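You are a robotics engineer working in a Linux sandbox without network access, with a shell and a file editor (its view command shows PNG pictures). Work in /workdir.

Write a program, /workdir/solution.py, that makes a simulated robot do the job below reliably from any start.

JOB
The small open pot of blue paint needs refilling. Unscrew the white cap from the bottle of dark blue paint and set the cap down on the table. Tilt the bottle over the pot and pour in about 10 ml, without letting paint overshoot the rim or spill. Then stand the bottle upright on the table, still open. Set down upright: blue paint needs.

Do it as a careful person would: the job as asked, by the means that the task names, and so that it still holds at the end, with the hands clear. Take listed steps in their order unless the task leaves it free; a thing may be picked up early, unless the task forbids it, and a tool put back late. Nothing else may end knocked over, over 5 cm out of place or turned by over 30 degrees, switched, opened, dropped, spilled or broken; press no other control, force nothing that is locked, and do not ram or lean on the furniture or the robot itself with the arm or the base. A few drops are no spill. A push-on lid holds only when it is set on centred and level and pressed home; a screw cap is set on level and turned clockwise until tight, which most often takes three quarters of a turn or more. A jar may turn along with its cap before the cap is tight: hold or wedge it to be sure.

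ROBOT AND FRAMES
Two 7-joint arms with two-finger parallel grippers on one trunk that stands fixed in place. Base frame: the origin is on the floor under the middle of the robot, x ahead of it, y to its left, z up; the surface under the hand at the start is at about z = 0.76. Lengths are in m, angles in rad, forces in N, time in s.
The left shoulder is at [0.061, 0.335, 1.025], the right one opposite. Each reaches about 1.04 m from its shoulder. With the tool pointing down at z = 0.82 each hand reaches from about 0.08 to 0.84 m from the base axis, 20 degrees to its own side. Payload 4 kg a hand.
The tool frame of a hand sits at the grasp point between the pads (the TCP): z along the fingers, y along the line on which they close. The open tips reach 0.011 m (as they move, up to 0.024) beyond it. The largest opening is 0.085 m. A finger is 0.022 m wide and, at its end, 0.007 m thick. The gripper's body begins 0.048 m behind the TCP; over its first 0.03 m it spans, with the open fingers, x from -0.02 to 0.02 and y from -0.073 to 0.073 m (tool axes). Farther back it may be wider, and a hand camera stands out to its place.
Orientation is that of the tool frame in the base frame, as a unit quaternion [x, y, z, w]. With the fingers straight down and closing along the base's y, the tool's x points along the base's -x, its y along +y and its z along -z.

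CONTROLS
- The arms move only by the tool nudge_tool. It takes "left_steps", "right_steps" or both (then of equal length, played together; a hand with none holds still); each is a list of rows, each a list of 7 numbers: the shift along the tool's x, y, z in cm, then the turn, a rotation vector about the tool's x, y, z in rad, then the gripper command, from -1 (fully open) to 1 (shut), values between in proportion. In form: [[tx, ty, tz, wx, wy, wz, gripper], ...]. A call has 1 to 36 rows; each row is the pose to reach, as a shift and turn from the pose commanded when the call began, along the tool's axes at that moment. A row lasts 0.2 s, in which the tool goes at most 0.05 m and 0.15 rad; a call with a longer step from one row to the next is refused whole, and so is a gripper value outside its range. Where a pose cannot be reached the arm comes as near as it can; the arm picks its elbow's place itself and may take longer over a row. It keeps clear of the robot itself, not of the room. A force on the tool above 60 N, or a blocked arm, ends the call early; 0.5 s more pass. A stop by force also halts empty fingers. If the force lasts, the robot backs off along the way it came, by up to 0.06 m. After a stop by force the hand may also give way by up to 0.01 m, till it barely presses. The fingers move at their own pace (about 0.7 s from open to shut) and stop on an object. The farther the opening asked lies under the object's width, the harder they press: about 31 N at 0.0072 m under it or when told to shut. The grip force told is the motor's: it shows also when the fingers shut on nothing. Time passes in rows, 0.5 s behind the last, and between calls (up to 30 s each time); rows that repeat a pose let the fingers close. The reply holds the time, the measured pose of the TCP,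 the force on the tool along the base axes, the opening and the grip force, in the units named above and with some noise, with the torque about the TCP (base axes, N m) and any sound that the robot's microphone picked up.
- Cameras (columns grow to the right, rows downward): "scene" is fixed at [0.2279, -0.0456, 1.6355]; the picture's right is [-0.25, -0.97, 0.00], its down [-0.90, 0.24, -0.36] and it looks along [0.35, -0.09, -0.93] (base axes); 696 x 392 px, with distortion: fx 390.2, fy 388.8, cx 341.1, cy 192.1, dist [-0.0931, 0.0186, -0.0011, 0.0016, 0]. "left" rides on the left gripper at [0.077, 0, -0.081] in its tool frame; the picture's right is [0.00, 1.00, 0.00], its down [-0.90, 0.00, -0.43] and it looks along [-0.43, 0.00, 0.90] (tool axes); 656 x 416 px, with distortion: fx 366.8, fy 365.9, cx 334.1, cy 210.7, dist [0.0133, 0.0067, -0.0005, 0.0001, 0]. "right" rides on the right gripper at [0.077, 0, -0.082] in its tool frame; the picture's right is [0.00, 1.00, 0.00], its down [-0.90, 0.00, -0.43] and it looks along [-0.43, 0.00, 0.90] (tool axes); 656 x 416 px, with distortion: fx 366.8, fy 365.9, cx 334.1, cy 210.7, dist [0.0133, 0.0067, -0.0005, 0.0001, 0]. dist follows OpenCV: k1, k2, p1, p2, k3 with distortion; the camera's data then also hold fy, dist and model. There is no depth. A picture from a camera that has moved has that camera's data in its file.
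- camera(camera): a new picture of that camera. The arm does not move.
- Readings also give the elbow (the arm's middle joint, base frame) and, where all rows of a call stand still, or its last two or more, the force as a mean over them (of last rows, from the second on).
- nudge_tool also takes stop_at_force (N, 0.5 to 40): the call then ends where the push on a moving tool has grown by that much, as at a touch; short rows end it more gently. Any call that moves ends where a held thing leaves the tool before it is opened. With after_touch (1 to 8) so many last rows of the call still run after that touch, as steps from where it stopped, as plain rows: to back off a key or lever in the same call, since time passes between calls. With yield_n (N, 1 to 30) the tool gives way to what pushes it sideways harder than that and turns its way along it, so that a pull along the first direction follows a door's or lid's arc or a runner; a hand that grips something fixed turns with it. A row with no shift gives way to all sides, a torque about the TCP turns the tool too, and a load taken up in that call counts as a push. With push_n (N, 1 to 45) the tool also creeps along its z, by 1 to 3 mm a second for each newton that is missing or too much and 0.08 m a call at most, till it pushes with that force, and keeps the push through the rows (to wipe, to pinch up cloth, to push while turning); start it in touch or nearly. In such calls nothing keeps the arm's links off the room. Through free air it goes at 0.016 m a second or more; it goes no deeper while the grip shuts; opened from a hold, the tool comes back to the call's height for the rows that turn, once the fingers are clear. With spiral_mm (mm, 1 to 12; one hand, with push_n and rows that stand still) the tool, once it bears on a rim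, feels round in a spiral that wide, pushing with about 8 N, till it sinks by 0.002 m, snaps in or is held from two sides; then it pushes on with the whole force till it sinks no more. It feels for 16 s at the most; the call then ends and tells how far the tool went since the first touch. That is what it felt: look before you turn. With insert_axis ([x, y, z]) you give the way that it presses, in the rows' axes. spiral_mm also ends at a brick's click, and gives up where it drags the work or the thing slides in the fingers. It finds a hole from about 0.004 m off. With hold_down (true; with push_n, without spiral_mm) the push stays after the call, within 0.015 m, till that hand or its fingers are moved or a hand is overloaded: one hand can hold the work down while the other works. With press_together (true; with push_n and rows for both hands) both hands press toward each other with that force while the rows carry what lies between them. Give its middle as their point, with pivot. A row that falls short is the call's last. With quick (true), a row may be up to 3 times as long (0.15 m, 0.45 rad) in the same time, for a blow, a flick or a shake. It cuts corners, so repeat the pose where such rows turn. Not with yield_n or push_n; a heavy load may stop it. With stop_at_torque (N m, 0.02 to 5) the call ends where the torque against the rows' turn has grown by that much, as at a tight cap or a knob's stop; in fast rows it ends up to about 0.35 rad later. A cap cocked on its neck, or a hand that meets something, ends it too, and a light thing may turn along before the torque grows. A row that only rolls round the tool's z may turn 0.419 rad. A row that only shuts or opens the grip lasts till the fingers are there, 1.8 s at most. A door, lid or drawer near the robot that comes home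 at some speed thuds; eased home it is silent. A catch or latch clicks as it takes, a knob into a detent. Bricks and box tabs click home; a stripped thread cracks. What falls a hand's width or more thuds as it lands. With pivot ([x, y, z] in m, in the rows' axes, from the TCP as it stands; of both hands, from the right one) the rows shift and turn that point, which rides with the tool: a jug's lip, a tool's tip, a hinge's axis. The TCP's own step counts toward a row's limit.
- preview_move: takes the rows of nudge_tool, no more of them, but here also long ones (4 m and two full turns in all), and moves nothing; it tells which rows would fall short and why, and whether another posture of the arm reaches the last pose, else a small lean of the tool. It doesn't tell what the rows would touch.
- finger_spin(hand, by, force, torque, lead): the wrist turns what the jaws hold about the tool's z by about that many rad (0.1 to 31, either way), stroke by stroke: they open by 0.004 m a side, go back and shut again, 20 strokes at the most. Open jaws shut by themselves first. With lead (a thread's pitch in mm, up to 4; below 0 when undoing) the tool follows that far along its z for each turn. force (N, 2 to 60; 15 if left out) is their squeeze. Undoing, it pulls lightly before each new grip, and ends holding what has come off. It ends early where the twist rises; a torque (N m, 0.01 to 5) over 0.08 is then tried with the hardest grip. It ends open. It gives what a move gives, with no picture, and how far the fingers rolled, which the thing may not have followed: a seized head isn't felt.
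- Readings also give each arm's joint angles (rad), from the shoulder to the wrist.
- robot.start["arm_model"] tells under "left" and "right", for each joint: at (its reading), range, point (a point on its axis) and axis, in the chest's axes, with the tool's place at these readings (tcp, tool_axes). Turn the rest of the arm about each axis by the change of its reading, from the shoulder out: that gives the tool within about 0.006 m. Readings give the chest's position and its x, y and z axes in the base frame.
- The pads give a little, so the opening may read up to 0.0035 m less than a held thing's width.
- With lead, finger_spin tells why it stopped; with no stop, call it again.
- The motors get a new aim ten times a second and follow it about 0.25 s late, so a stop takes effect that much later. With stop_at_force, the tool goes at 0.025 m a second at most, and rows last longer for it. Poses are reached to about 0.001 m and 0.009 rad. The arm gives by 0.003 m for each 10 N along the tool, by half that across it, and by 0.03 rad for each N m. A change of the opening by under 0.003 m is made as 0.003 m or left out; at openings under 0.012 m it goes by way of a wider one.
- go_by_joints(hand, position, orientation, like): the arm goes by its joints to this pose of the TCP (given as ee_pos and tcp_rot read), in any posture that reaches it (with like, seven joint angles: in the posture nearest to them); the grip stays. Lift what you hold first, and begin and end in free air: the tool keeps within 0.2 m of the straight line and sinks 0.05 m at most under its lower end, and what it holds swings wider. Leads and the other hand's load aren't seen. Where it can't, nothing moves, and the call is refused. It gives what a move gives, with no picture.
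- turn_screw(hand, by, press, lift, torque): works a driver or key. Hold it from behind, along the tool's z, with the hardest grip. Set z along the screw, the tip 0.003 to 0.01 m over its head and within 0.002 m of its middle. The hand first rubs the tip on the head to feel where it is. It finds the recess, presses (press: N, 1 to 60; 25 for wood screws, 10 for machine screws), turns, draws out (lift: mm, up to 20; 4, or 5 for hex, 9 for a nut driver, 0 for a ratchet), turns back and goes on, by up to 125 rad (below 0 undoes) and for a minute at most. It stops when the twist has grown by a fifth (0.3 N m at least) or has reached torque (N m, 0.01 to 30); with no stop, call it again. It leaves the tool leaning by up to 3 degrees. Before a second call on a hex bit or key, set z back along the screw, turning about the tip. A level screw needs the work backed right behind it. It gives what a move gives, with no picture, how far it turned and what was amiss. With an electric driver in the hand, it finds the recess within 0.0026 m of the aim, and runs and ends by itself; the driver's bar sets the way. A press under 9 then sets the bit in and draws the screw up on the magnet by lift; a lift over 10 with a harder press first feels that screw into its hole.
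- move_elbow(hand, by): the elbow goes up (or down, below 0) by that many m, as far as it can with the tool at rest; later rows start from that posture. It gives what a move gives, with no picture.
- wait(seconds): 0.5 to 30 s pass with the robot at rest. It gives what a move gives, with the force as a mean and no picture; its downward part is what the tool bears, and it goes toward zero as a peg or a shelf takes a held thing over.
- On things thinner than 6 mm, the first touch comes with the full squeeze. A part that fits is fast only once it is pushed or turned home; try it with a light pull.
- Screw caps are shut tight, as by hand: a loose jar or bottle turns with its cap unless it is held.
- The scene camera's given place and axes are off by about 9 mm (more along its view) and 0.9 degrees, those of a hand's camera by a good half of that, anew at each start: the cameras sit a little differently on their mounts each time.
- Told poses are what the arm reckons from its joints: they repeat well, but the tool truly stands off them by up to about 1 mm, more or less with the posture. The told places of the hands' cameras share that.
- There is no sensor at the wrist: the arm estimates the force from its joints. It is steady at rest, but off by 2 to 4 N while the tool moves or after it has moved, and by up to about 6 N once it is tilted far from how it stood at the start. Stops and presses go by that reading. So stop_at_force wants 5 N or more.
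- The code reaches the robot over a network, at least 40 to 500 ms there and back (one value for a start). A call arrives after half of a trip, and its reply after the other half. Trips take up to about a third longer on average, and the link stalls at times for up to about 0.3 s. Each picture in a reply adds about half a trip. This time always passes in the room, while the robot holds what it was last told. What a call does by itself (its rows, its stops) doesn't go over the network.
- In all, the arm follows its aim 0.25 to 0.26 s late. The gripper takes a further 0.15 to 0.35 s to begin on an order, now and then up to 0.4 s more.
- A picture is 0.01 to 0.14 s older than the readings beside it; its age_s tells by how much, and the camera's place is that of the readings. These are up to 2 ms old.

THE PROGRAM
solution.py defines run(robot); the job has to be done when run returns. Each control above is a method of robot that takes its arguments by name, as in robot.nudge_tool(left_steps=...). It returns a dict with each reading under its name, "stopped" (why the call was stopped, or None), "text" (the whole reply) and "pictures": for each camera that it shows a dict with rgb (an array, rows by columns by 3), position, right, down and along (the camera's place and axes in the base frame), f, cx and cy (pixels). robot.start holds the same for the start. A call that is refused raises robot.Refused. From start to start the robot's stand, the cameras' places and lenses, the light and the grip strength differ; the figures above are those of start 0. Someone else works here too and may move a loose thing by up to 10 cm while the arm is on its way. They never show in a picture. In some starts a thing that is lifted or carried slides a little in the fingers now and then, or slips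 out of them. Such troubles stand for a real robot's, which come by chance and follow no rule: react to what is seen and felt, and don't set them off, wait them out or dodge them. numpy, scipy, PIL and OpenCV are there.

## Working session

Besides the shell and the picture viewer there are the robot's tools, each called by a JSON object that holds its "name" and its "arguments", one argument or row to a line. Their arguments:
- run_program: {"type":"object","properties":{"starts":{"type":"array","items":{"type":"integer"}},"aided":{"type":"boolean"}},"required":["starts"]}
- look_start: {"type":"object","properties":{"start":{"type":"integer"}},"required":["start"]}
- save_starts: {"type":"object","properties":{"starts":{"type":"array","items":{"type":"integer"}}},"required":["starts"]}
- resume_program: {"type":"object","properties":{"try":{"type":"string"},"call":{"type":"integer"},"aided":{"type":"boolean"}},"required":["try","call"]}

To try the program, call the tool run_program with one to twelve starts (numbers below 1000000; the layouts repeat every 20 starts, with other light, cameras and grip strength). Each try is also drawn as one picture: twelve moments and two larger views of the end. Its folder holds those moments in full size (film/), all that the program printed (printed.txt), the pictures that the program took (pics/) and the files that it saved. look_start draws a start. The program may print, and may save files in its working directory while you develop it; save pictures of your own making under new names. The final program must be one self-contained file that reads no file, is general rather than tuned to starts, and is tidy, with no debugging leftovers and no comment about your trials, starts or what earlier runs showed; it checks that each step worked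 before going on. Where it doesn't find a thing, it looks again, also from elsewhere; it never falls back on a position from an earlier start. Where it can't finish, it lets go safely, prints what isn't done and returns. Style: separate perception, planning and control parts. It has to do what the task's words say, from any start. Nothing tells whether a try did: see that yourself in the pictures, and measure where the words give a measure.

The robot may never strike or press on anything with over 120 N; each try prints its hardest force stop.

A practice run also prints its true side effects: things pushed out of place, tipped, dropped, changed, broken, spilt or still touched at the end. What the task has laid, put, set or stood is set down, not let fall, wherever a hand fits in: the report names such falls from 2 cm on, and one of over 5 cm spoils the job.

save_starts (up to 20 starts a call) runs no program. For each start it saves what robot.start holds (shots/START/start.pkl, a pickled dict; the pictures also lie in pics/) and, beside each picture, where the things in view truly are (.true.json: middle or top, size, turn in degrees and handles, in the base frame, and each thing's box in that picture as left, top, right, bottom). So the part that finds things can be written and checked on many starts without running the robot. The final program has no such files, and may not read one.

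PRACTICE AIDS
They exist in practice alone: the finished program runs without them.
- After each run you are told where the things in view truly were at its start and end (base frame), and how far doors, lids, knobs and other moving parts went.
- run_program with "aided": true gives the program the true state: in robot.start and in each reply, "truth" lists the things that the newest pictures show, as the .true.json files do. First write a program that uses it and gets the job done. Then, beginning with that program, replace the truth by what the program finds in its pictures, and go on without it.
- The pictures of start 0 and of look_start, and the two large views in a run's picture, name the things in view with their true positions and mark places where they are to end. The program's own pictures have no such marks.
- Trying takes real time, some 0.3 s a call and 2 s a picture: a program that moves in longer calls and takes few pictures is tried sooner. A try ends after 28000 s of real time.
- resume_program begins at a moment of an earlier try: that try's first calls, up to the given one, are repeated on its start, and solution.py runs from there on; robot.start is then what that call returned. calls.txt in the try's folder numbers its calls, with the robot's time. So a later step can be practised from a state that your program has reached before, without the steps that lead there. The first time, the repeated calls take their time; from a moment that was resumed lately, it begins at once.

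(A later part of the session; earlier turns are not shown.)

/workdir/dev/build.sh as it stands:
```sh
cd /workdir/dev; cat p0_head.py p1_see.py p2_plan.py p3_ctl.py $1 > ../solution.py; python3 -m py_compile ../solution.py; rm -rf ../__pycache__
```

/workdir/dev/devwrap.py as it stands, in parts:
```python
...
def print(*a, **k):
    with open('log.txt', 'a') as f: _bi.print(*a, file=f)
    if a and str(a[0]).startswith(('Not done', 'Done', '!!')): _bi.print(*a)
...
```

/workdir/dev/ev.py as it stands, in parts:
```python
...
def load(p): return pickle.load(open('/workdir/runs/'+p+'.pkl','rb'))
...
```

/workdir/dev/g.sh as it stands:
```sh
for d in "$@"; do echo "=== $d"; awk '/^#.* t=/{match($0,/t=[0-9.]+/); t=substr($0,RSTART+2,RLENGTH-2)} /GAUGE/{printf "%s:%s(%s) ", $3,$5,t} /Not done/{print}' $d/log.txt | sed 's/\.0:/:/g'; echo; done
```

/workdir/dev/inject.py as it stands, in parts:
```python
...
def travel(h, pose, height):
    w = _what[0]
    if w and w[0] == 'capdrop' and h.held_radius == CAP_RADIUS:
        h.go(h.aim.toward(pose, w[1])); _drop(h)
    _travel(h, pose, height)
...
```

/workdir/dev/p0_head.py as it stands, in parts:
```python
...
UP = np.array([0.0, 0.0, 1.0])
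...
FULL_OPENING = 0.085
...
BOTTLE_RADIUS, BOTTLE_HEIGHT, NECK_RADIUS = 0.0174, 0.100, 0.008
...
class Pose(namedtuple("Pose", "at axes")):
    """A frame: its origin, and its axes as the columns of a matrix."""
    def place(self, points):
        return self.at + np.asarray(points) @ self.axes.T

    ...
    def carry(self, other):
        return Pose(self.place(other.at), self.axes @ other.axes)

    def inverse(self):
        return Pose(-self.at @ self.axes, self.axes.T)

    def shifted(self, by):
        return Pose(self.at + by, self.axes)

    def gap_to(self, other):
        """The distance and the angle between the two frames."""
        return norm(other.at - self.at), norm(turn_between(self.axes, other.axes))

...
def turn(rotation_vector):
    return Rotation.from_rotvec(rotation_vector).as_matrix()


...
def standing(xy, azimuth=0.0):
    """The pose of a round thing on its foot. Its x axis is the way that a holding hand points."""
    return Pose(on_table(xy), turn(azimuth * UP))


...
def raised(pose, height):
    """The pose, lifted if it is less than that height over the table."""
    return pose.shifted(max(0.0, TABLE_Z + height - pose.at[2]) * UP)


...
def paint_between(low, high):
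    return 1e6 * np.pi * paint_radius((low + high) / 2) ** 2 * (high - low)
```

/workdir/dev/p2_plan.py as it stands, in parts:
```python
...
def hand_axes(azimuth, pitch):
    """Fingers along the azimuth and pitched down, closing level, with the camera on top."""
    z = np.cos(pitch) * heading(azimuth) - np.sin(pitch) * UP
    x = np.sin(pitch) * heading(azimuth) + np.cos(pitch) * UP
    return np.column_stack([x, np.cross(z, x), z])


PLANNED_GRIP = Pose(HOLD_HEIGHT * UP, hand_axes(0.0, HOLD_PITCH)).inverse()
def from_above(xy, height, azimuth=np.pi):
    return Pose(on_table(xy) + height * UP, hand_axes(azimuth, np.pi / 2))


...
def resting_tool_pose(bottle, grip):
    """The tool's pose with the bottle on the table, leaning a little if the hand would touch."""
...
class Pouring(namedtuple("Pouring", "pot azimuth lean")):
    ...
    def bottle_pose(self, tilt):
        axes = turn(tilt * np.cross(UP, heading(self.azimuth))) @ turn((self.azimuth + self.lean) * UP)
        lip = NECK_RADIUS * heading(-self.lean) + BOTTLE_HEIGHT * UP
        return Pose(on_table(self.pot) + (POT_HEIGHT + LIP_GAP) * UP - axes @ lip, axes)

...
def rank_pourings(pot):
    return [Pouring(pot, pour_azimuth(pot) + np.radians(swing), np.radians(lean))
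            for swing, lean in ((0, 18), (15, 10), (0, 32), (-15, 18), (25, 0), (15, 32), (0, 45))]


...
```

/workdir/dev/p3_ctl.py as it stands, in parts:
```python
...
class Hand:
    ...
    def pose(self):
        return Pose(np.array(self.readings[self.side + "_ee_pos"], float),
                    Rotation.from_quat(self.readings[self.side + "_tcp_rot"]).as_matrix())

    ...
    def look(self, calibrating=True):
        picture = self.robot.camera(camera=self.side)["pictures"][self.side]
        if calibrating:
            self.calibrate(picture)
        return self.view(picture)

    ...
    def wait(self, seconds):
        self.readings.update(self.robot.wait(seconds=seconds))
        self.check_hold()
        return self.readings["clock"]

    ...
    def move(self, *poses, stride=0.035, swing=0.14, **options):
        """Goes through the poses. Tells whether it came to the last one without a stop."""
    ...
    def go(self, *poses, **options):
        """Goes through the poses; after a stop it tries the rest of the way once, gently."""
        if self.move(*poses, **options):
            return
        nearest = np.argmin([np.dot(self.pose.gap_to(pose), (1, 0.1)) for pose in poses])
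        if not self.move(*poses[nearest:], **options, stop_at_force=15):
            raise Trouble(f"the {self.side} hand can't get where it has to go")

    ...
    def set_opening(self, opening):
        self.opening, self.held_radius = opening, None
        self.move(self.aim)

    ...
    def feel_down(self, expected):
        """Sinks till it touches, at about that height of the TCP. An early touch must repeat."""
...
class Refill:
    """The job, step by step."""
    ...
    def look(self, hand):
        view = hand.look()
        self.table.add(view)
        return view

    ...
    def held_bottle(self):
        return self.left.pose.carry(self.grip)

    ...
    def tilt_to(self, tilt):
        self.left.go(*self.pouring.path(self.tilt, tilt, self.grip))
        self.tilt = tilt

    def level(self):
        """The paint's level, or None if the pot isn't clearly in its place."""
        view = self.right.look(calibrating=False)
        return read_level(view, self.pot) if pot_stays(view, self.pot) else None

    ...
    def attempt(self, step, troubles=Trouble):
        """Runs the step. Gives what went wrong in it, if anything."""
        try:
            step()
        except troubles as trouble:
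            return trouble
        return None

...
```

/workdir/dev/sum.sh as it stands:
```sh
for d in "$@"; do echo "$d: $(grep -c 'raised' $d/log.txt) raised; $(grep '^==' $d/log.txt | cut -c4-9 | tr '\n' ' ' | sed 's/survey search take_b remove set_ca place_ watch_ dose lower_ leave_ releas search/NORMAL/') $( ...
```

```bash
cd /workdir/runs; sh ../dev/sum.sh 011_start*; sh ../dev/g.sh 011_start8;  grep -v "cam \|GAUGE\|wears_cap\|fit_bottle None" 011_start1/log.txt | cut -c1-230 | sed 's/ q \(-\?[0-9]\.[0-9][0-9] \)\{7\}/ /' | sed -n '/INJECT drop/,/watch_pot/p'
```

```text
011_start0: 3 raised; survey search take_b remove set_ca place_ INJECT pick_u search watch_ dose lower_ watch_ dose lower_ watch_ dose lower_ watch_ dose lower_ abando releas  onset  cut 50.0 0.03 flow 0.00 T 0.67 !! inject ('capdrop', 0.0) !! dose -0.01 !! dose 0.02 !! dose 0.04 !! dose 0.04 Not done: the cap isn't set down on the table; 0.0 ml are poured, not 10; too little paint came out 
011_start1: 1 raised; survey search take_b remove set_ca place_ INJECT pick_u search place_ watch_ dose lower_ leave_ releas search  onset 94.0 cut 95.5 8.47 flow 0.84 T 0.20 !! inject ('capdrop', 0.6) !! dose 10.07 Done: 10.1 ml poured. 
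011_start2: 1 raised; survey search take_b remove set_ca place_ INJECT pick_u search place_ watch_ dose lower_ leave_ releas search  onset 90.0 cut 96.0 8.72 flow 0.81 T 0.33 !! inject ('caplow',) !! dose 10.62 Done: 10.6 ml poured. 
011_start3: 2 raised; survey search take_b remove set_ca place_ watch_ INJECT dose lower_ leave_ releas search abando releas search take_b  onset 78.0 cut 78.0 7.55 flow 1.77 T 0.47 !! inject ('botdrop', 0) !! dose 10.65 Not done: the bottle doesn't stand upright; the bottle is out of reach 
011_start4: 0 raised; survey search INJECT  onset  cut   flow  T  !! inject ('bottle', 0.0, 0.1) Not done: the cap isn't off; the cap isn't set down on the table; 0.0 ml are poured, not 10; the right hand can't get where it has to go 
011_start5: 0 raised; survey search INJECT INJECT take_b releas search remove set_ca place_ watch_ dose lower_ leave_ releas search  onset 96.0 cut 99.0 8.02 flow 0.49 T 0.70 !! inject ('bottle', -0.08, -0.03) !! dose 10.18 Done: 10.2 ml poured. 
011_start6: 0 raised; survey search INJECT INJECT take_b remove set_ca place_ watch_ dose lower_ leave_ releas search  onset 94.0 cut 97.0 8.23 flow 0.50 T 0.70 !! inject ('pot', 0, -0.1) !! dose 10.24 Done: 10.2 ml poured. 
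011_start7: 0 raised; survey search INJECT INJECT take_b remove set_ca place_ watch_ dose lower_ leave_ releas search  onset 90.0 cut 94.5 8.38 flow 1.29 T 0.30 !! inject ('pot', -0.02, 0.075) !! dose 9.25 Done: 9.3 ml poured. 
011_start8: 0 raised; survey search take_b remove set_ca place_ watch_ INJECT INJECT dose lower_ watch_ dose lower_ leave_ releas search  onset 92.0 cut 102.5 9.17 flow 0.62 T 0.47 !! inject ('potlate', 0.06, -0.06) !! dose 0.00 !! dose 12.67 Not done: 12.7 ml are poured, not 10 
011_start9: 0 raised; survey search INJECT INJECT take_b releas search remove set_ca place_ watch_ dose lower_ leave_ releas search  onset 94.0 cut 100.0 8.00 flow 0.57 T 0.40 !! inject ('bottle', 0.02, -0.085) !! dose 10.08 Done: 10.1 ml poured. 
=== 011_start8
50:-0.01(142.8) 54:-0.09(145.7) 58:-0.03(147.8) 62:0.01(149.9) 66:-0.13(152.0) 70:0.07(154.2) 74:0.11(156.3) 78:0.03(158.6) 80:0.05(161.3) 82:0.09(163.4) 84:0.16(165.5) 86:0.11(167.6) 88:0.09(169.6) 90:-0.01(171.7) 92:-0.78(173.7) 92:-0.51(173.7) 92:-0.22(173.7) 92:-0.07(173.7) 93.5:0.83(177.3) 93.5:1.14(177.3) 93.5:1.47(177.3) 93.5:1.62(177.3) 93.5:1.96(177.3) 95:2.88(181.3) 95:3.07(181.3) 95:3.33(181.3) 96.5:4.58(184.2) 96.5:5.07(184.2) 96.5:5.43(184.2) 96.5:5.84(184.2) 96.5:6.12(184.2) 96.5:6.44(184.2) 96.5:6.53(184.2) 98:7.50(189.1) 98:7.46(189.1) 98:7.47(189.1) 99.5:7.53(192.1) 99.5:7.53(192.1) 99.5:7.50(192.1) 101:7.45(195.3) 101:7.45(195.3) 101:7.46(195.3) 102.5:9.17(199.0) Not done: 12.7 ml are poured, not 10

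== INJECT drop
#21 nudge_ right n=3 t=61.5 [545.  -13.6 898.8] w=46.5 F [0.8, -0.5, 0.6]  [('heard', 'thud')]
      TRUE blue paint bottle (0.59, 0.05, 0.811) 0
      TRUE paint bottle cap (0.546, -0.014, 0.767) 0
#22 nudge_ right n=1 t=63.1 [545.1 -13.5 899.1] w=0.0 F [-0.4, -0.7, 0.1]  
      TRUE blue paint bottle (0.59, 0.049, 0.811) 0
   raised place_cap Slipped('the right hand keeps losing what it holds')
== pick_up_cap
#23 nudge_ right n=1 t=64.4 [544.9 -12.5 920.7] w=44.8 F [1.3, -1.3, -1.1]  
== search
    find_loose_cap ([545.4 -15.5 760. ] z[  0.   0. 100.], 1.0000)
#25 preview every row is in reach
#26 nudge_ right n=5 t=69.4 [545.3 -15.5 910. ] w=44.8 F [0.2, -0.7, 1.0]  
    find_loose_cap ([546.2 -15.  760. ] z[  0.   0. 100.], 1.0000)
#28 preview every row is in reach
#29 nudge_ right n=5 t=71.3 [546.  -15.3 830.4] w=44.8 F [0.4, -1.2, 0.5]  
    find_loose_cap ([545. -14. 760.] z[  0.   0. 100.], 1.0000)
#31 preview every row is in reach
      TRUE blue paint bottle (0.59, 0.05, 0.811) 0
#32 nudge_ right n=6 t=74.0 [545.  -15.  786.4] w=44.8 F [1.2, -1.7, 0.3]  
      TRUE blue paint bottle (0.59, 0.049, 0.811) 0
#33 nudge_ right n=1 t=75.4 [545.3 -14.  786.5] w=22.4 F [0.6, -1.5, -0.4]  
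      TRUE paint bottle cap (0.546, -0.014, 0.768) 0
== place_cap
    rank_cap_places ([515. -55.], [505. -95.], [ 510. -135.], [ 530. -170.])
#34 preview every row is in reach
#35 nudge_ right n=9 t=78.0 [515.1 -56.1 895.4] w=22.4 F [1.1, 0.7, -0.9]  
      TRUE paint bottle cap (0.516, -0.056, 0.877) 0
#37 nudge_ right n=5 t=79.9 [515.1 -55.2 798.5] w=22.4 F [0.4, -0.4, 0.3]  
      TRUE blue paint bottle (0.59, 0.05, 0.811) 0
      TRUE paint bottle cap (0.516, -0.055, 0.78) 0
#38 nudge_ right n=17 t=83.1 [515.2 -55.  785.9] w=22.4 F [1.0, -1.2, 1.0] stopped in row 13 (right hand): the force on the tool changed by as much as was asked; the commanded pose now  
      TRUE blue paint bottle (0.59, 0.049, 0.811) 0
      TRUE paint bottle cap (0.516, -0.055, 0.768) 0
#39 wait left n=0 t=84.2 [590.3  51.3 805.7] w=33.9 F [-1.0, 3.1, -3.0]  
#40 nudge_ right n=1 t=85.4 [515.3 -54.9 785.9] w=45.1 F [1.1, -1.2, 0.6]  
      TRUE paint bottle cap (0.516, -0.055, 0.767) 0
#41 nudge_ right n=5 t=87.0 [514.4 -55.  846.1] w=45.1 F [0.4, -0.8, -1.9]  
    find_loose_cap ([515.9 -55.9 760. ] z[  0.   0. 100.], 1.0000)
== watch_pot
```

```bash
cd /workdir/runs; grep -B1 "GAUGE" 011_start8/log.txt | grep -v TRUE | grep -v '^--' | tail -44 | paste - - | cut -c1-120; cat ../dev/mo.py
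```

```text
#119 cam right	    GAUGE tilt 93.5 poured 1.14 est 1.14 flow 0.65 T 0.47
    GAUGE tilt 93.5 poured 1.47 est 1.47 flow 0.68 T 0.47	#121 cam right
    GAUGE tilt 93.5 poured 1.62 est 1.69 flow 0.60 T 0.47	#122 cam right
    GAUGE tilt 93.5 poured 1.96 est 1.94 flow 0.56 T 0.47	#125 cam right
    GAUGE tilt 95.0 poured 2.88 est 2.88 flow 0.43 T 0.47	#126 cam right
    GAUGE tilt 95.0 poured 3.07 est 3.07 flow 0.41 T 0.47	#127 cam right
    GAUGE tilt 95.0 poured 3.33 est 3.33 flow 0.49 T 0.47	    GAUGE tilt 96.5 poured 4.58 est 4.58 flow 0.64 T 0.47
#131 cam right	    GAUGE tilt 96.5 poured 5.07 est 5.07 flow 1.05 T 0.47
#132 cam right	    GAUGE tilt 96.5 poured 5.43 est 5.43 flow 0.91 T 0.47
#133 cam right	    GAUGE tilt 96.5 poured 5.84 est 5.84 flow 0.89 T 0.47
#134 cam right	    GAUGE tilt 96.5 poured 6.12 est 6.13 flow 0.75 T 0.47
#135 cam right	    GAUGE tilt 96.5 poured 6.44 est 6.45 flow 0.70 T 0.47
#136 cam right	    GAUGE tilt 96.5 poured 6.53 est 6.63 flow 0.55 T 0.47
#139 cam right	    GAUGE tilt 98.0 poured 7.50 est 7.50 flow 0.46 T 0.47
#140 cam right	    GAUGE tilt 98.0 poured 7.46 est 7.48 flow 0.00 T 0.47
#141 cam right	    GAUGE tilt 98.0 poured 7.47 est 7.47 flow 0.00 T 0.47
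    GAUGE tilt 99.5 poured 7.53 est 7.53 flow 0.03 T 0.47	#145 cam right
    GAUGE tilt 99.5 poured 7.53 est 7.53 flow 0.00 T 0.47	#146 cam right
    GAUGE tilt 99.5 poured 7.50 est 7.53 flow 0.00 T 0.47	#149 cam right
    GAUGE tilt 101.0 poured 7.45 est 7.48 flow 0.00 T 0.47	#150 cam right
    GAUGE tilt 101.0 poured 7.45 est 7.45 flow 0.00 T 0.47	#151 cam right
    GAUGE tilt 101.0 poured 7.46 est 7.46 flow 0.01 T 0.47	    GAUGE tilt 102.5 poured 9.17 est 9.17 flow 0.62 T 0.47
import pickle,cv2,numpy as np,sys
d=sys.argv[1]; names=sys.argv[2].split(','); cols=int(sys.argv[3]) if len(sys.argv)>3 else 2
sc=float(sys.argv[4]) if len(sys.argv)>4 else 1
crop=[int(v) for v in sys.argv[5].split(',')] if len(sys.argv)>5 else None
ims=[]
for n in names:
    try: im=pickle.load(open(f'{d}/{n}.pkl','rb'))[0]['rgb'][:,:,::-1]
    except FileNotFoundError: im=cv2.imread(f'{d}/pics/{n}.png')
    im=cv2.resize(im,(656,416))
    if crop: im=im[crop[1]:crop[3],crop[0]:crop[2]]
    im=cv2.resize(im,None,fx=sc,fy=sc,interpolation=cv2.INTER_CUBIC if sc>1 else cv2.INTER_AREA)
    cv2.putText(im,n,(4,16),0,0.55,(0,255,255),1); ims.append(im)
while len(ims)%cols: ims.append(ims[0]*0)
cv2.imwrite('/workdir/pics/z.png',np.vstack([np.hstack(ims[i:i+cols]) for i in range(0,len(ims),cols)]))
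```

```bash
cd /workdir/runs; python3 ../dev/mo.py 011_start8 c122,c127,c131,c134,c135,c136,c139,c141,c146,c151,c154,c159 4 1.3 200,30,470,230; ls 011_start8/c15*; grep -A12 "^#151" 011_start8/log.txt | cut -c1-150
```

```text
011_start8/c150.pkl
011_start8/c151.pkl
011_start8/c152.pkl
011_start8/c154.pkl
011_start8/c159.pkl
#151 cam right
    GAUGE tilt 101.0 poured 7.46 est 7.46 flow 0.01 T 0.47
#152 cam left
    measure_grip [-44.1  -0.    9.1] z[ 98.   0. -17.]
#153 nudge_ left n=1 t=199.0 [ 636.  -119.2  828.9] w=33.9 F [-2.5, 2.5, -0.6] q 0.98 1.03 0.36 1.04 0.13 0.82 1.40  
      TRUE blue paint bottle (0.633, -0.123, 0.826) 102
#154 cam right
      TRUE blue paint bottle (0.634, -0.123, 0.827) 102
    GAUGE tilt 102.5 poured 9.17 est 9.17 flow 0.62 T 0.47
#155 nudge_ left n=4 t=201.2 [ 638.9 -116.5  821.6] w=33.9 F [-0.3, 1.1, 0.2] q 0.63 1.00 0.01 1.01 -0.11 0.83 1.69  
      TRUE blue paint bottle (0.636, -0.121, 0.821) 77
#156 wait left n=0 t=205.0 [ 639.  -116.4  821.3] w=33.9 F [-0.1, 1.3, 0.4] q 0.63 1.00 0.01 1.01 -0.11 0.83 1.68  
#157 wait left n=0 t=206.3 [ 639.1 -116.4  821.2] w=33.9 F [0.0, 1.3, 0.5] q 0.63 1.00 0.01 1.01 -0.11 0.83 1.68  
```

View /workdir/pics/z.png

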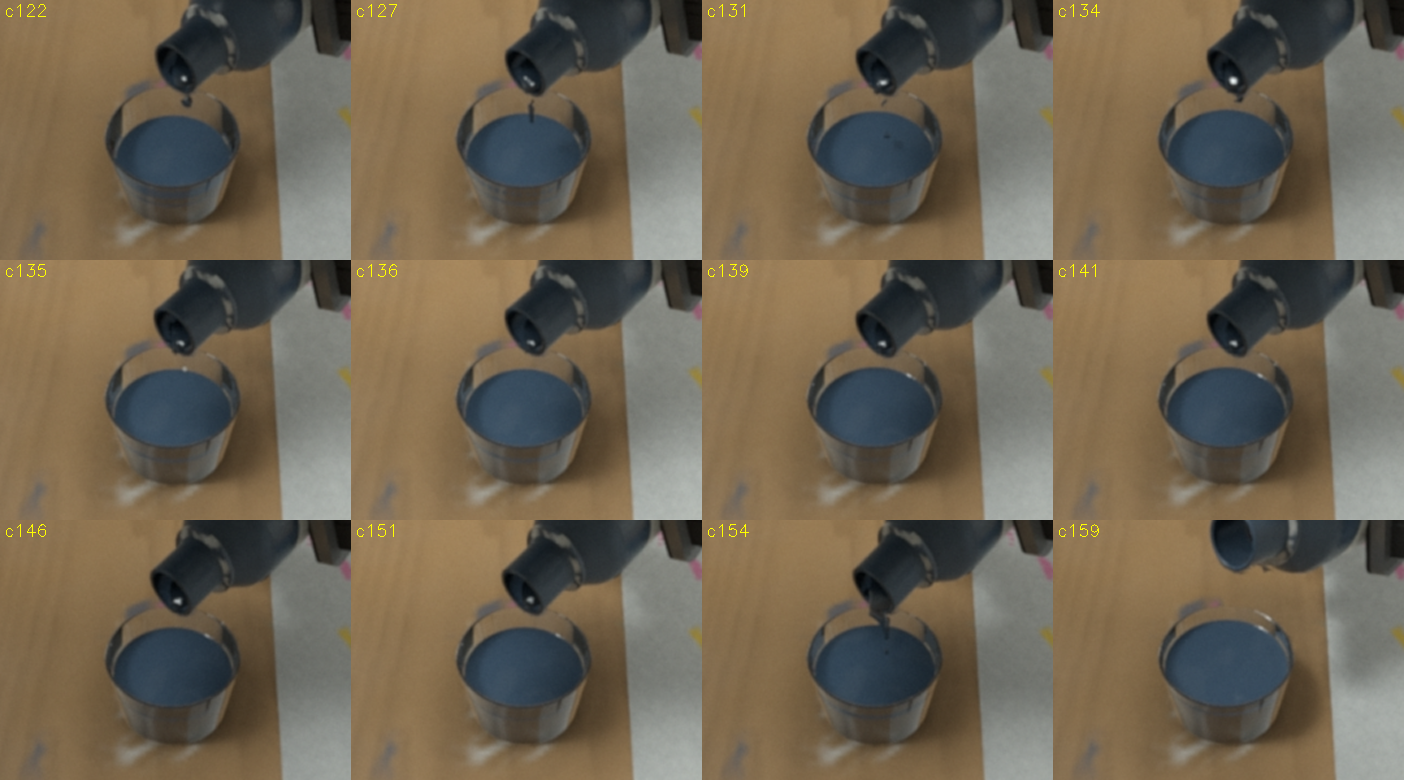

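```bash
cd /workdir/runs; grep -n "mount_error\|find_pot\|^#13[6-9]\|^#14[0-4]" 011_start8/log.txt | cut -c1-140; sed -n 136,142p 011_start8/calls.txt | cut -c1-150
```

```text
6:    measure_mount_error [ 8.5 -3.8  0.9]
7:    measure_mount_error [0.2 1.7 4.6]
8:    find_pot ([537.8 -99.6], 0.0153, 0.7083)
9:    find_pot ([537.  -99.4], 0.0127, 1.0000)
12:    measure_mount_error [ 8.4 -3.8  1. ]
23:    measure_mount_error [ 8.8 -4.9  1.2]
77:    measure_mount_error [0.3 2.2 4.8]
79:    measure_mount_error [0.3 2.2 5. ]
80:    find_pot ([541.  -99.9], 0.0139, 1.0000)
122:    find_pot ([ 601.8 -158.6], 0.0149, 0.7778)
128:    find_pot ([ 601.8 -158.9], 0.0138, 1.0000)
286:#136 cam right
288:#137 cam left
290:#138 nudge_ left n=1 t=189.1 [ 637.8 -118.3  824.2] w=33.9 F [-2.0, 2.0, -0.2] q 0.93 1.02 0.31 1.05 0.09 0.79 1.45  
292:#139 cam right
294:#140 cam right
296:#141 cam right
298:#142 cam left
300:#143 nudge_ left n=1 t=192.1 [ 636.  -118.7  825.7] w=33.9 F [-1.7, 2.0, -0.7] q 0.94 1.02 0.32 1.04 0.10 0.81 1.44  
302:#144 cam right
136 187.5 s camera
137 187.9 s camera
138 189.1 s nudge_tool
139 189.4 s camera
140 189.9 s camera
141 190.4 s camera
142 190.9 s camera
```

```bash
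cd /workdir/dev; cat > exp1.py <<'E'

def _setup(robot, tilt):
    job = Refill(robot)
    job.right.mount_errors = [np.array([0.3, 2.2, 4.8]) / 1000] * 3
    job.left.mount_errors = [np.array([8.5, -3.8, 1]) / 1000] * 3
    job.left.opening = 0; job.left.held_radius = BOTTLE_RADIUS
    job.pot = np.array([0.6018, -0.1589]); job.capped = False
    job.grip = Pose(np.array([-44.1, 0, 9.1]) / 1000, PLANNED_GRIP.axes)
    job.pouring = min(rank_pourings(job.pot), key=lambda p: p.bottle_pose(np.radians(tilt)).gap_to(job.held_bottle())[1])
    job.tilt = np.radians(tilt)
    return job
def run(robot):
    job = _setup(robot, 98)
    job.left.wait(3)
    e = np.mean([job.level() for _ in range(3)])
    def watch(n):
        out = []
        for _ in range(n):
            l = job.level(); out.append('%.2f' % paint_between(e, l) if l else 'x')
        print('tilt %.1f' % np.degrees(job.tilt), ' '.join(out))
    job.tilt_to(np.radians(85)); watch(3)
    job.tilt_to(np.radians(98)); watch(8)
    job.tilt_to(np.radians(85)); watch(3)
    job.tilt_to(np.radians(99.5)); watch(8)
    job.tilt_to(np.radians(85)); watch(3)
    job.tilt_to(np.radians(101)); watch(6)
    job.tilt_to(np.radians(75)); watch(6)
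E
sh build.sh exp1.py
```

```text
(no output)
```

{"name": "resume_program", "arguments": {
  "try": "011_start8",
  "call": 138
}}

```text
start 8: the program ran to its end; ended at 224 s after 48 calls; force stops 0; side effects: paint blue tipped; pot blue was pushed out of place; paint blue is still touched; picture: runs/012_start8/film.png
truly, at the start (base frame, m): blue paint bottle middle [0.54, 0.05, 0.81], turned -90.0 degrees; blue paint pot middle [0.54, -0.1, 0.774], turned -90.0 degrees; craft table top [0.77, -0.1, 0.76], turned -90.0 degrees; paint bottle cap middle [0.54, 0.05, 0.856], turned -90.0 degrees; small mixing cup middle [0.695, 0.245, 0.78], turned -90.0 degrees; bare oval cement stone middle [0.7, 0.36, 0.769], turned -102.0 degrees; pink pot lid middle [0.8, 0.235, 0.784], turned -90.0 degrees; wooden stirring stick middle [0.753, 0.32, 0.761], turned -94.0 degrees; pink paint pot middle [0.8, 0.235, 0.773], turned -90.0 degrees; paint bottle cap middle [0.865, 0.125, 0.856], turned -78.0 degrees; teal pot lid middle [0.815, 0.31, 0.784], turned -90.0 degrees; teal paint pot middle [0.815, 0.31, 0.773], turned -90.0 degrees; rough round cement cast middle [0.705, 0.46, 0.77], turned -60.0 degrees; white paint bottle middle [0.865, 0.125, 0.81], turned -78.0 degrees; yellow pot lid middle [0.825, 0.385, 0.784], turned -90.0 degrees; yellow paint pot middle [0.825, 0.385, 0.773], turned -90.0 degrees
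truly, at the end (base frame, m): blue paint bottle middle [0.636, -0.122, 0.821], turned -81.0 degrees; blue paint pot middle [0.601, -0.159, 0.774], turned -90.0 degrees; craft table top [0.77, -0.1, 0.76], turned -90.0 degrees; slate blue oval stone middle [0.778, -0.12, 0.77], turned -87.0 degrees; paper towel middle [0.788, -0.088, 0.76], its own corners [[0.657, 0.06, 0.76], [0.639, -0.219, 0.76], [0.919, -0.237, 0.76], [0.937, 0.043, 0.76]], 100% lying open; turntable plate middle [0.73, -0.37, 0.788], turned to -0.0 degrees (shut 0.0, open 360.0); cotton swab middle [0.791, -0.285, 0.762], turned -100.0 degrees; paint palette middle [0.818, -0.028, 0.767], turned -96.0 degrees; paint bottle cap middle [0.445, -0.04, 0.767], turned -90.0 degrees; cotton swab middle [0.813, -0.285, 0.762], turned -93.0 degrees; pink and white dotting tool middle [0.853, -0.156, 0.766], turned 4.0 degrees; cotton swab middle [0.835, -0.285, 0.762], turned -86.0 degrees; black round stone middle [0.7, -0.53, 0.77], turned -82.0 degrees; rinsing water cup middle [0.9, -0.335, 0.798], turned -90.0 degrees; white paint bottle middle [0.865, 0.125, 0.81], turned -78.0 degrees; paint bottle cap middle [0.865, 0.125, 0.856], turned -78.0 degrees
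truly, parts that move: turntable plate turns from 0 (shut) to 360 (open) degrees: -0 at the start, -0 to -0 on the way, -0 at the end; right table drawer slides from 0 (shut) to 320 (open) mm: 0 at the start, 0 to 0 on the way, 0 at the end
tilt 85.0 -0.62 0.17 0.23
tilt 98.0 0.20 -0.37 0.16 0.60 0.85 1.07 1.55 1.82
tilt 85.0 2.74 3.44 3.60
tilt 99.5 3.38 2.83 3.06 3.49 3.72 4.03 4.27 4.53
tilt 85.0 5.30 5.53 6.26
tilt 101.0 6.01 5.01 5.23 5.57 5.92 6.26
tilt 75.0 8.11 8.14 8.08 8.09 8.09 8.08
```

```bash
cd /workdir/runs; grep "cam left" 011_start3/log.txt | tr '\n' ' '; python3 ../dev/mo.py 011_start3 c018,c044,c047,c059,c062,c080 3 0.75; grep mount 011_start3/log.txt
```

```text
#1 cam left #4 cam left #6 cam left #8 cam left #10 cam left #18 cam left #44 cam left #47 cam left #50 cam left #53 cam left #56 cam left #59 cam left #62 cam left #80 cam left #87 cam left #92 cam left     measure_mount_error [ 2.7 -3.1 -7. ]
    measure_mount_error [ 4.9  1.9 -3.5]
    measure_mount_error [ 2.6 -3.1 -6.9]
    measure_mount_error [ 3.  -2.9 -6.9]
    measure_mount_error [ 5.1  2.2 -3.2]
    measure_mount_error [ 5.1  2.3 -3.2]
```

View /workdir/pics/z.png

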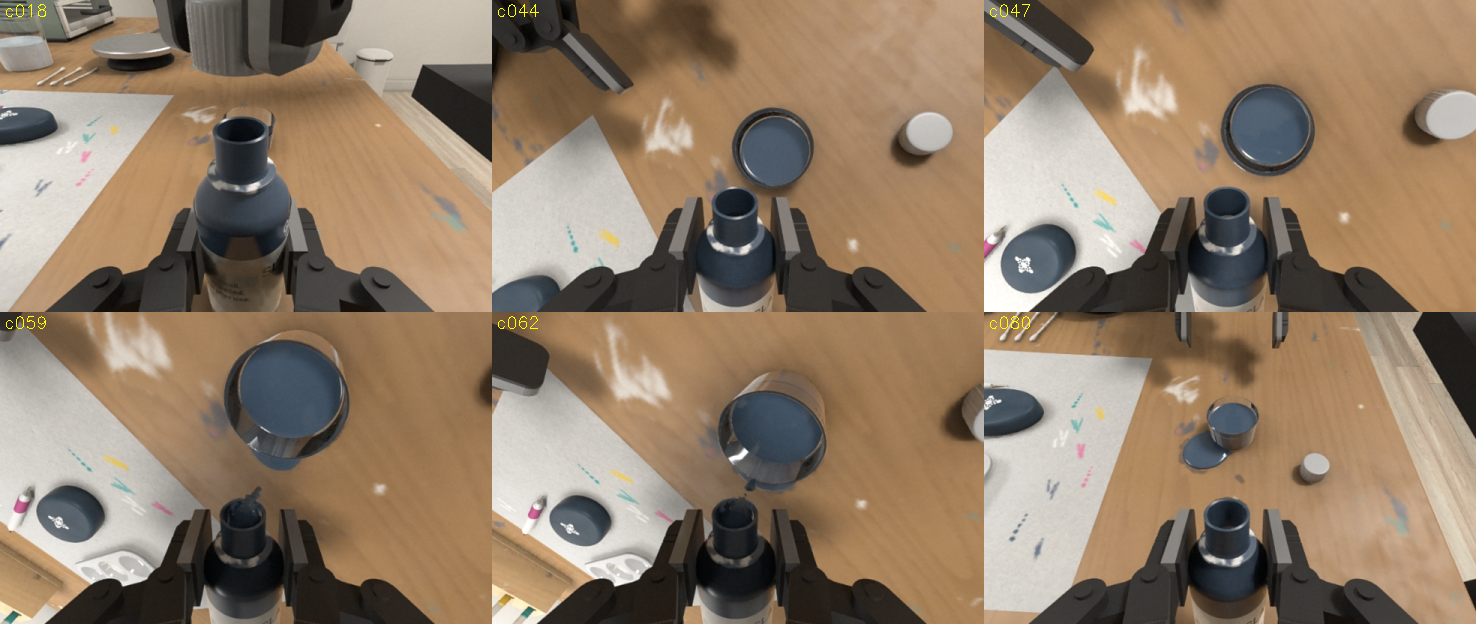

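```bash
cd /workdir/dev; cat > exp2.py <<'E'

import pickle
def run(robot):
    job = Refill(robot)
    L = job.left
    job.right.opening = FULL_OPENING; job.right.travel(from_above((0.42, -0.3), 0.25), 0.2)
    L.opening = 0; L.set_opening(FULL_OPENING)
    L.go(L.aim.shifted([0, 0.06, 0.03]))
    for _ in range(3): v = L.look()
    out = []
    for pitch, h, deep in [(10, .045, 0), (10, .058, 0), (10, .07, 0), (10, .036, .006), (22, .045, -.005), (35, .05, 0), (30, .064, -.01), (2, .056, 0), (-2, .066, -.008), (20, .03, 0), (45, .058, -0.004)]:
        rep = robot.camera(camera='left')
        b = [t['centre'] for t in rep['truth'] if t['name'] == 'blue paint bottle'][0]
        st = standing(b[:2], -np.pi / 2)
        tool = st.carry(Pose(np.array([deep, 0, h]), hand_axes(0.0, np.radians(pitch))))
        back = tool.shifted([0, 0.05, 0.0])
        L.go(raised(back, 0.06), back, tool, stride=0.02); L.set_opening(0)
        for k in range(2):
            if k: L.go(st.shifted(0.05 * UP).carry(Pose(np.zeros(3), turn([0, 0.6, 0]))).carry(st.inverse().carry(tool)), stride=0.02)
            rep = robot.camera(camera='left')
            if not k:
                tb = [t for t in rep['truth'] if t['name'] == 'blue paint bottle'][0]
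                g = L.pose.inverse().carry(standing(tb['centre'][:2], -np.pi / 2))
            out.append((rep['pictures']['left'], tuple(L.pose), tuple(g), np.median(L.mount_errors, axis=0), tb.get('tilt')))
        L.go(tool.shifted(0.01 * UP), stride=0.02); L.go(tool, stride=0.003); L.set_opening(FULL_OPENING); L.go(back, stride=0.02)
    pickle.dump(out, open('grips.pkl', 'wb'))
E
sh build.sh exp2.py; grep -n "find_loose" -B2 ../runs/010_start20/log.txt ../runs/010_start21/log.txt | cut -c1-120
```

```text
../runs/010_start20/log.txt-64-#26 nudge_ right n=5 t=69.0 [394.7 -89.9 846.5] w=45.6 F [-0.4, -0.8, -0.1] q 0.04 0.70 -
../runs/010_start20/log.txt-65-#27 cam right
../runs/010_start20/log.txt:66:    find_loose_cap ([395.1 -90.7 760. ] z[  0.   0. 100.], 1.0000)
--
../runs/010_start21/log.txt-67-#26 nudge_ right n=5 t=71.7 [494.7 -40.6 846.8] w=44.9 F [-1.4, 1.6, -0.2] q 0.25 0.79 -0
../runs/010_start21/log.txt-68-#27 cam right
../runs/010_start21/log.txt:69:    find_loose_cap ([495.2 -41.  760. ] z[  0.   0. 100.], 1.0000)
```

{"name": "resume_program", "arguments": {
  "try": "010_start20",
  "call": 26,
  "aided": true
}}

```text
start 20: the program crashed; ended at 119 s after 45 calls; force stops 0; side effects: paint blue is still touched; picture: runs/013_start20/film.png
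truly, at the start (base frame, m): blue paint bottle middle [0.49, 0.0, 0.81], turned -90.0 degrees; blue paint pot middle [0.49, -0.15, 0.774], turned -90.0 degrees; craft table top [0.72, -0.15, 0.76], turned -90.0 degrees; paint bottle cap middle [0.49, 0.0, 0.856], turned -90.0 degrees; small mixing cup middle [0.645, 0.195, 0.78], turned -90.0 degrees; turntable plate middle [0.68, -0.42, 0.788], turned to -0.0 degrees (shut 0.0, open 360.0); painting turntable middle [0.68, -0.42, 0.77], turned -90.0 degrees; bare oval cement stone middle [0.65, 0.31, 0.769], turned -102.0 degrees; pink pot lid middle [0.75, 0.185, 0.784], turned -90.0 degrees; paint bottle cap middle [0.815, 0.075, 0.856], turned -78.0 degrees; pink paint pot middle [0.75, 0.185, 0.773], turned -90.0 degrees; cotton swab middle [0.741, -0.335, 0.762], turned -100.0 degrees; wooden stirring stick middle [0.703, 0.27, 0.761], turned -94.0 degrees; slate blue oval stone middle [0.728, -0.17, 0.77], turned -87.0 degrees; cotton swab middle [0.763, -0.335, 0.762], turned -93.0 degrees; white paint bottle middle [0.815, 0.075, 0.81], turned -78.0 degrees
truly, at the end (base frame, m): blue paint bottle middle [0.489, 0.005, 0.811], turned -105.0 degrees; blue paint pot middle [0.49, -0.15, 0.774], turned -90.0 degrees; craft table top [0.72, -0.15, 0.76], turned -90.0 degrees; paint bottle cap middle [0.396, -0.09, 0.767], turned -90.0 degrees; small mixing cup middle [0.645, 0.195, 0.78], turned -90.0 degrees; paper towel middle [0.738, -0.138, 0.76], its own corners [[0.607, 0.01, 0.76], [0.589, -0.269, 0.76], [0.869, -0.287, 0.76], [0.887, -0.007, 0.76]], 100% lying open; paint palette middle [0.768, -0.078, 0.767], turned -96.0 degrees; slate blue oval stone middle [0.728, -0.17, 0.77], turned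 -87.0 degrees; pink pot lid middle [0.75, 0.185, 0.784], turned -90.0 degrees; pink paint pot middle [0.75, 0.185, 0.773], turned -90.0 degrees; white paint bottle middle [0.815, 0.075, 0.81], turned -78.0 degrees; paint bottle cap middle [0.815, 0.075, 0.856], turned -78.0 degrees; wooden stirring stick middle [0.703, 0.27, 0.761], turned -94.0 degrees; bare oval cement stone middle [0.65, 0.31, 0.769], turned -102.0 degrees; turntable plate middle [0.68, -0.42, 0.788], turned to -0.0 degrees (shut 0.0, open 360.0); pink and white dotting tool middle [0.803, -0.206, 0.766], turned 4.0 degrees
truly, parts that move: turntable plate turns from 0 (shut) to 360 (open) degrees: -0 at the start, -0 to -0 on the way, -0 at the end
Traceback (most recent call last):
  File "solution.py", line 1260, in run
    L.go(tool.shifted(0.01 * UP), stride=0.02); L.go(tool, stride=0.003); L.set_opening(FULL_OPENING); L.go(back, stride=0.02)
                                                ~~~~^^^^^^^^^^^^^^^^^^^^
  File "solution.py", line 834, in go
    raise Trouble(f"the {self.side} hand can't get where it has to go")
<run_path>.Trouble: the left hand can't get where it has to go
```

```bash
cd /workdir/dev; sed -i 's/(10, .036, .006), //; s/(2, .056, 0), (-2, .066, -.008), (20, .03, 0)/(0, .062, 0), (-3, .072, -.008), (25, .035, 0), (14, .05, .007)/; s/^    pickle.dump/        pickle.dump/' exp2.py; sh build.sh exp2.py
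```

```text
(no output)
```

{"name": "resume_program", "arguments": {
  "try": "010_start20",
  "call": 26,
  "aided": true
}}

```text
start 20: the program crashed; ended at 95 s after 24 calls; force stops 0; side effects: paint blue is still touched; picture: runs/014_start20/film.png
truly, at the start (base frame, m): blue paint bottle middle [0.49, 0.0, 0.81], turned -90.0 degrees; blue paint pot middle [0.49, -0.15, 0.774], turned -90.0 degrees; craft table top [0.72, -0.15, 0.76], turned -90.0 degrees; paint bottle cap middle [0.49, 0.0, 0.856], turned -90.0 degrees; small mixing cup middle [0.645, 0.195, 0.78], turned -90.0 degrees; turntable plate middle [0.68, -0.42, 0.788], turned to -0.0 degrees (shut 0.0, open 360.0); painting turntable middle [0.68, -0.42, 0.77], turned -90.0 degrees; bare oval cement stone middle [0.65, 0.31, 0.769], turned -102.0 degrees; pink pot lid middle [0.75, 0.185, 0.784], turned -90.0 degrees; paint bottle cap middle [0.815, 0.075, 0.856], turned -78.0 degrees; pink paint pot middle [0.75, 0.185, 0.773], turned -90.0 degrees; cotton swab middle [0.741, -0.335, 0.762], turned -100.0 degrees; wooden stirring stick middle [0.703, 0.27, 0.761], turned -94.0 degrees; slate blue oval stone middle [0.728, -0.17, 0.77], turned -87.0 degrees; cotton swab middle [0.763, -0.335, 0.762], turned -93.0 degrees; white paint bottle middle [0.815, 0.075, 0.81], turned -78.0 degrees
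truly, at the end (base frame, m): blue paint bottle middle [0.491, -0.006, 0.811], turned -106.0 degrees; blue paint pot middle [0.49, -0.15, 0.774], turned -90.0 degrees; craft table top [0.72, -0.15, 0.76], turned -90.0 degrees; paint bottle cap middle [0.396, -0.09, 0.767], turned -90.0 degrees; small mixing cup middle [0.645, 0.195, 0.78], turned -90.0 degrees; paper towel middle [0.738, -0.138, 0.76], its own corners [[0.607, 0.01, 0.76], [0.589, -0.269, 0.76], [0.869, -0.287, 0.76], [0.887, -0.007, 0.76]], 100% lying open; paint palette middle [0.768, -0.078, 0.767], turned -96.0 degrees; slate blue oval stone middle [0.728, -0.17, 0.77], turned -87.0 degrees; pink pot lid middle [0.75, 0.185, 0.784], turned -90.0 degrees; pink paint pot middle [0.75, 0.185, 0.773], turned -90.0 degrees; paint bottle cap middle [0.815, 0.075, 0.856], turned -78.0 degrees; white paint bottle middle [0.815, 0.075, 0.81], turned -78.0 degrees; wooden stirring stick middle [0.703, 0.27, 0.761], turned -94.0 degrees; bare oval cement stone middle [0.65, 0.31, 0.769], turned -102.0 degrees; turntable plate middle [0.68, -0.42, 0.788], turned to -0.0 degrees (shut 0.0, open 360.0); painting turntable middle [0.68, -0.42, 0.77], turned -90.0 degrees
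truly, parts that move: turntable plate turns from 0 (shut) to 360 (open) degrees: -0 at the start, -0 to -0 on the way, -0 at the end
Traceback (most recent call last):
  File "solution.py", line 1260, in run
    L.go(tool.shifted(0.01 * UP), stride=0.02); L.go(tool, stride=0.003); L.set_opening(FULL_OPENING); L.go(back, stride=0.02)
    ~~~~^^^^^^^^^^^^^^^^^^^^^^^^^^^^^^^^^^^^^^
  File "solution.py", line 834, in go
    raise Trouble(f"the {self.side} hand can't get where it has to go")
<run_path>.Trouble: the left hand can't get where it has to go
```

```bash
cd /workdir/runs; ls 014_start20 014_start20/pics; sed -n '26,$p' 014_start20/calls.txt | cut -c1-200; python3 - <<'E'
import pickle,cv2,numpy as np
o=pickle.load(open('014_start20/grips.pkl','rb'))
print(len(o))
for x in o: print(np.round(x[2][0]*1000,1),x[4])
import glob
fs=sorted(glob.glob('014_start20/pics/*left.png'))
print(fs)
ims=[cv2.resize(cv2.imread(f),None,fx=.6,fy=.6) for f in fs[-8:]]
while len(ims)%4: ims.append(ims[0]*0)
cv2.imwrite('../pics/z.png',np.vstack([np.hstack(ims[i:i+4]) for i in range(0,len(ims),4)]))
E
```

```text
014_start20:
calls.txt
film
film.png
grips.pkl
pics
printed.txt
solution.py

014_start20/pics:
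039_left.json
039_left.png
040_left.json
040_left.png
041_left.json
041_left.png
042_left.json
042_left.png
046_left.json
046_left.png
048_left.json
048_left.png
054_left.json
054_left.png
057_left.json
057_left.png
060_left.json
060_left.png
26 69.0 s nudge_tool
27 72.0 s nudge_tool
28 73.9 s nudge_tool
29 75.0 s nudge_tool
30 75.1 s camera
31 75.2 s camera
32 75.4 s camera
33 75.5 s camera
34 77.1 s nudge_tool
35 79.2 s nudge_tool
36 79.2 s camera
37 80.9 s nudge_tool
38 80.9 s camera
39 82.5 s nudge_tool
40 83.9 s nudge_tool
41 85.5 s nudge_tool
42 86.6 s nudge_tool
43 86.7 s camera
44 88.3 s nudge_tool
45 90.4 s nudge_tool
46 90.4 s camera
47 92.2 s nudge_tool
48 92.2 s camera
49 93.9 s nudge_tool
50 95.2 s nudge_tool
2
[-44.2  -0.1   7.9] 0
[-44.2  -0.1   7.9] 0
['014_start20/pics/039_left.png', '014_start20/pics/040_left.png', '014_start20/pics/041_left.png', '014_start20/pics/042_left.png', '014_start20/pics/046_left.png', '014_start20/pics/048_left.png', '014_start20/pics/054_left.png', '014_start20/pics/057_left.png', '014_start20/pics/060_left.png']
```

View /workdir/pics/z.png

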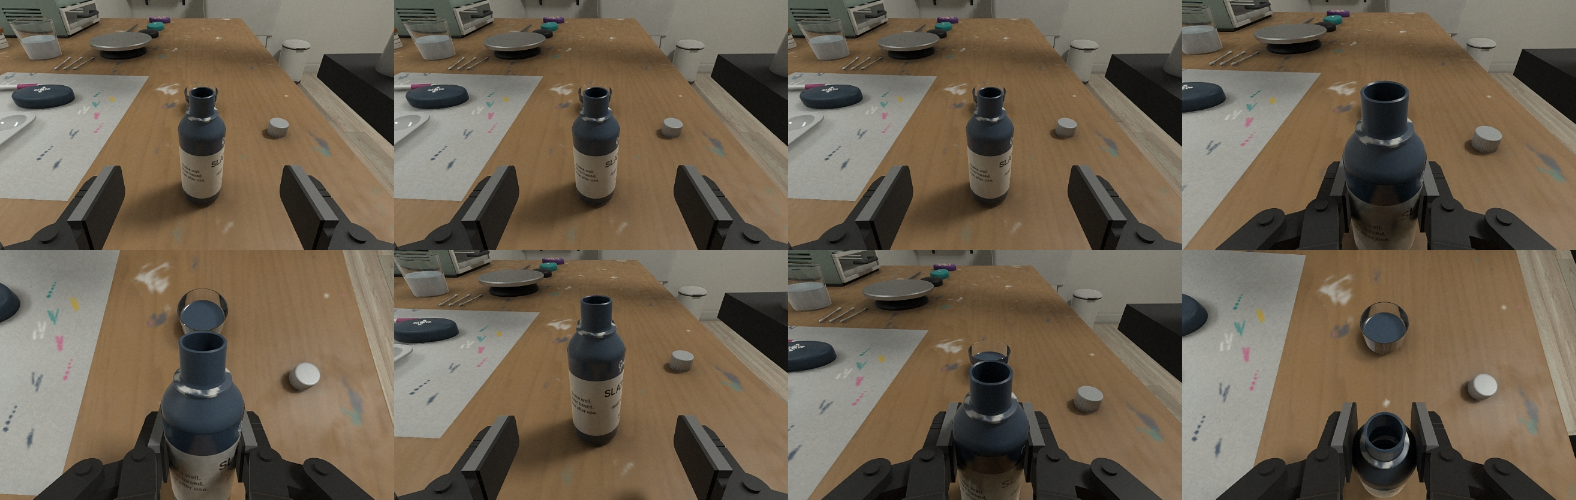

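```bash
cd /workdir/dev; cat > exp2.py <<'E'

import pickle
def run(robot):
    job = Refill(robot)
    L = job.left
    job.right.opening = FULL_OPENING; job.right.travel(from_above((0.42, -0.3), 0.25), 0.2)
    L.opening = 0; L.set_opening(FULL_OPENING)
    L.go(L.aim.shifted([0, 0.06, 0.03]))
    for _ in range(3): v = L.look()
    out = []
    def shot():
        rep = robot.camera(camera='left')
        t = [t for t in rep['truth'] if t['name'] == 'blue paint bottle'][0]
        return rep['pictures']['left'], t
    N = (10, .045, 0)
    for pitch, h, deep in [N, N, N, (10, .058, 0), N, (10, .07, 0), N, (22, .045, -.005), N, (35, .05, 0), (30, .064, -.01), (0, .062, 0), (-3, .072, -.008), (25, .038, 0), (14, .05, .007), (45, .058, -0.004), N, N]:
        _, t = shot()
        if t['tilt'] > 5: print('fell', t); break
        st = standing(t['centre'][:2], -np.pi / 2)
        tool = st.carry(Pose(np.array([deep, 0, h]), hand_axes(0.0, np.radians(pitch))))
        back = tool.shifted([0, 0.05, 0.0])
        L.go(raised(back, 0.06), back, tool, stride=0.02); L.set_opening(0)
        g = L.pose.inverse().carry(st); g0 = g; line = 'grip %s: ' % ((pitch, h, deep),)
        for lean in (0.35, 0.7):
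            L.move(st.shifted(0.06 * UP).carry(Pose(np.zeros(3), turn([0, lean, 0]))).carry(g0.inverse()), stride=0.015)
            pic, t = shot()
            b = L.pose.carry(g0); a = np.arctan2(b.axes[:, 2] @ st.axes[:, 0], b.axes[2, 2])
            sw = np.radians(t['tilt']) - a
            ax = turn(sw * st.axes[:, 1]) @ b.axes
            g = L.pose.inverse().carry(Pose(np.array(t['centre']) - 0.05 * ax[:, 2], ax))
            out.append((pic, tuple(L.pose), tuple(g), np.median(L.mount_errors, axis=0), t))
            line += ' %s swing %.0f turn %s w %.1f |' % (np.round(1000 * (g.place(0.05 * UP) - g0.place(0.05 * UP))), np.degrees(sw), t.get('turn'), 1000 * L.width)
        print(line)
        pickle.dump(out, open('grips.pkl', 'wb'))
        if L.width < 0.02: break
        rest = resting_tool_pose(st, g)
        L.move(rest.shifted(0.03 * UP), stride=0.02); L.move(rest.shifted(0.01 * UP), stride=0.01); job.attempt(lambda: L.feel_down(rest.at[2])); L.set_opening(FULL_OPENING); L.move(L.aim.shifted([0, 0.05, 0.01]), stride=0.02)
E
sh build.sh exp2.py; python3 -c "
import json,glob
print([t for t in json.load(open('../shots/0/pics/000_left.true.json')) if 'blue paint bottle'==t['name']] if isinstance(json.load(open('../shots/0/pics/000_left.true.json')),list) else json.load(open('../shots/0/pics/000_left.true.json')).keys())"
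```

```text
dict_keys(['time_s', 'things'])
```

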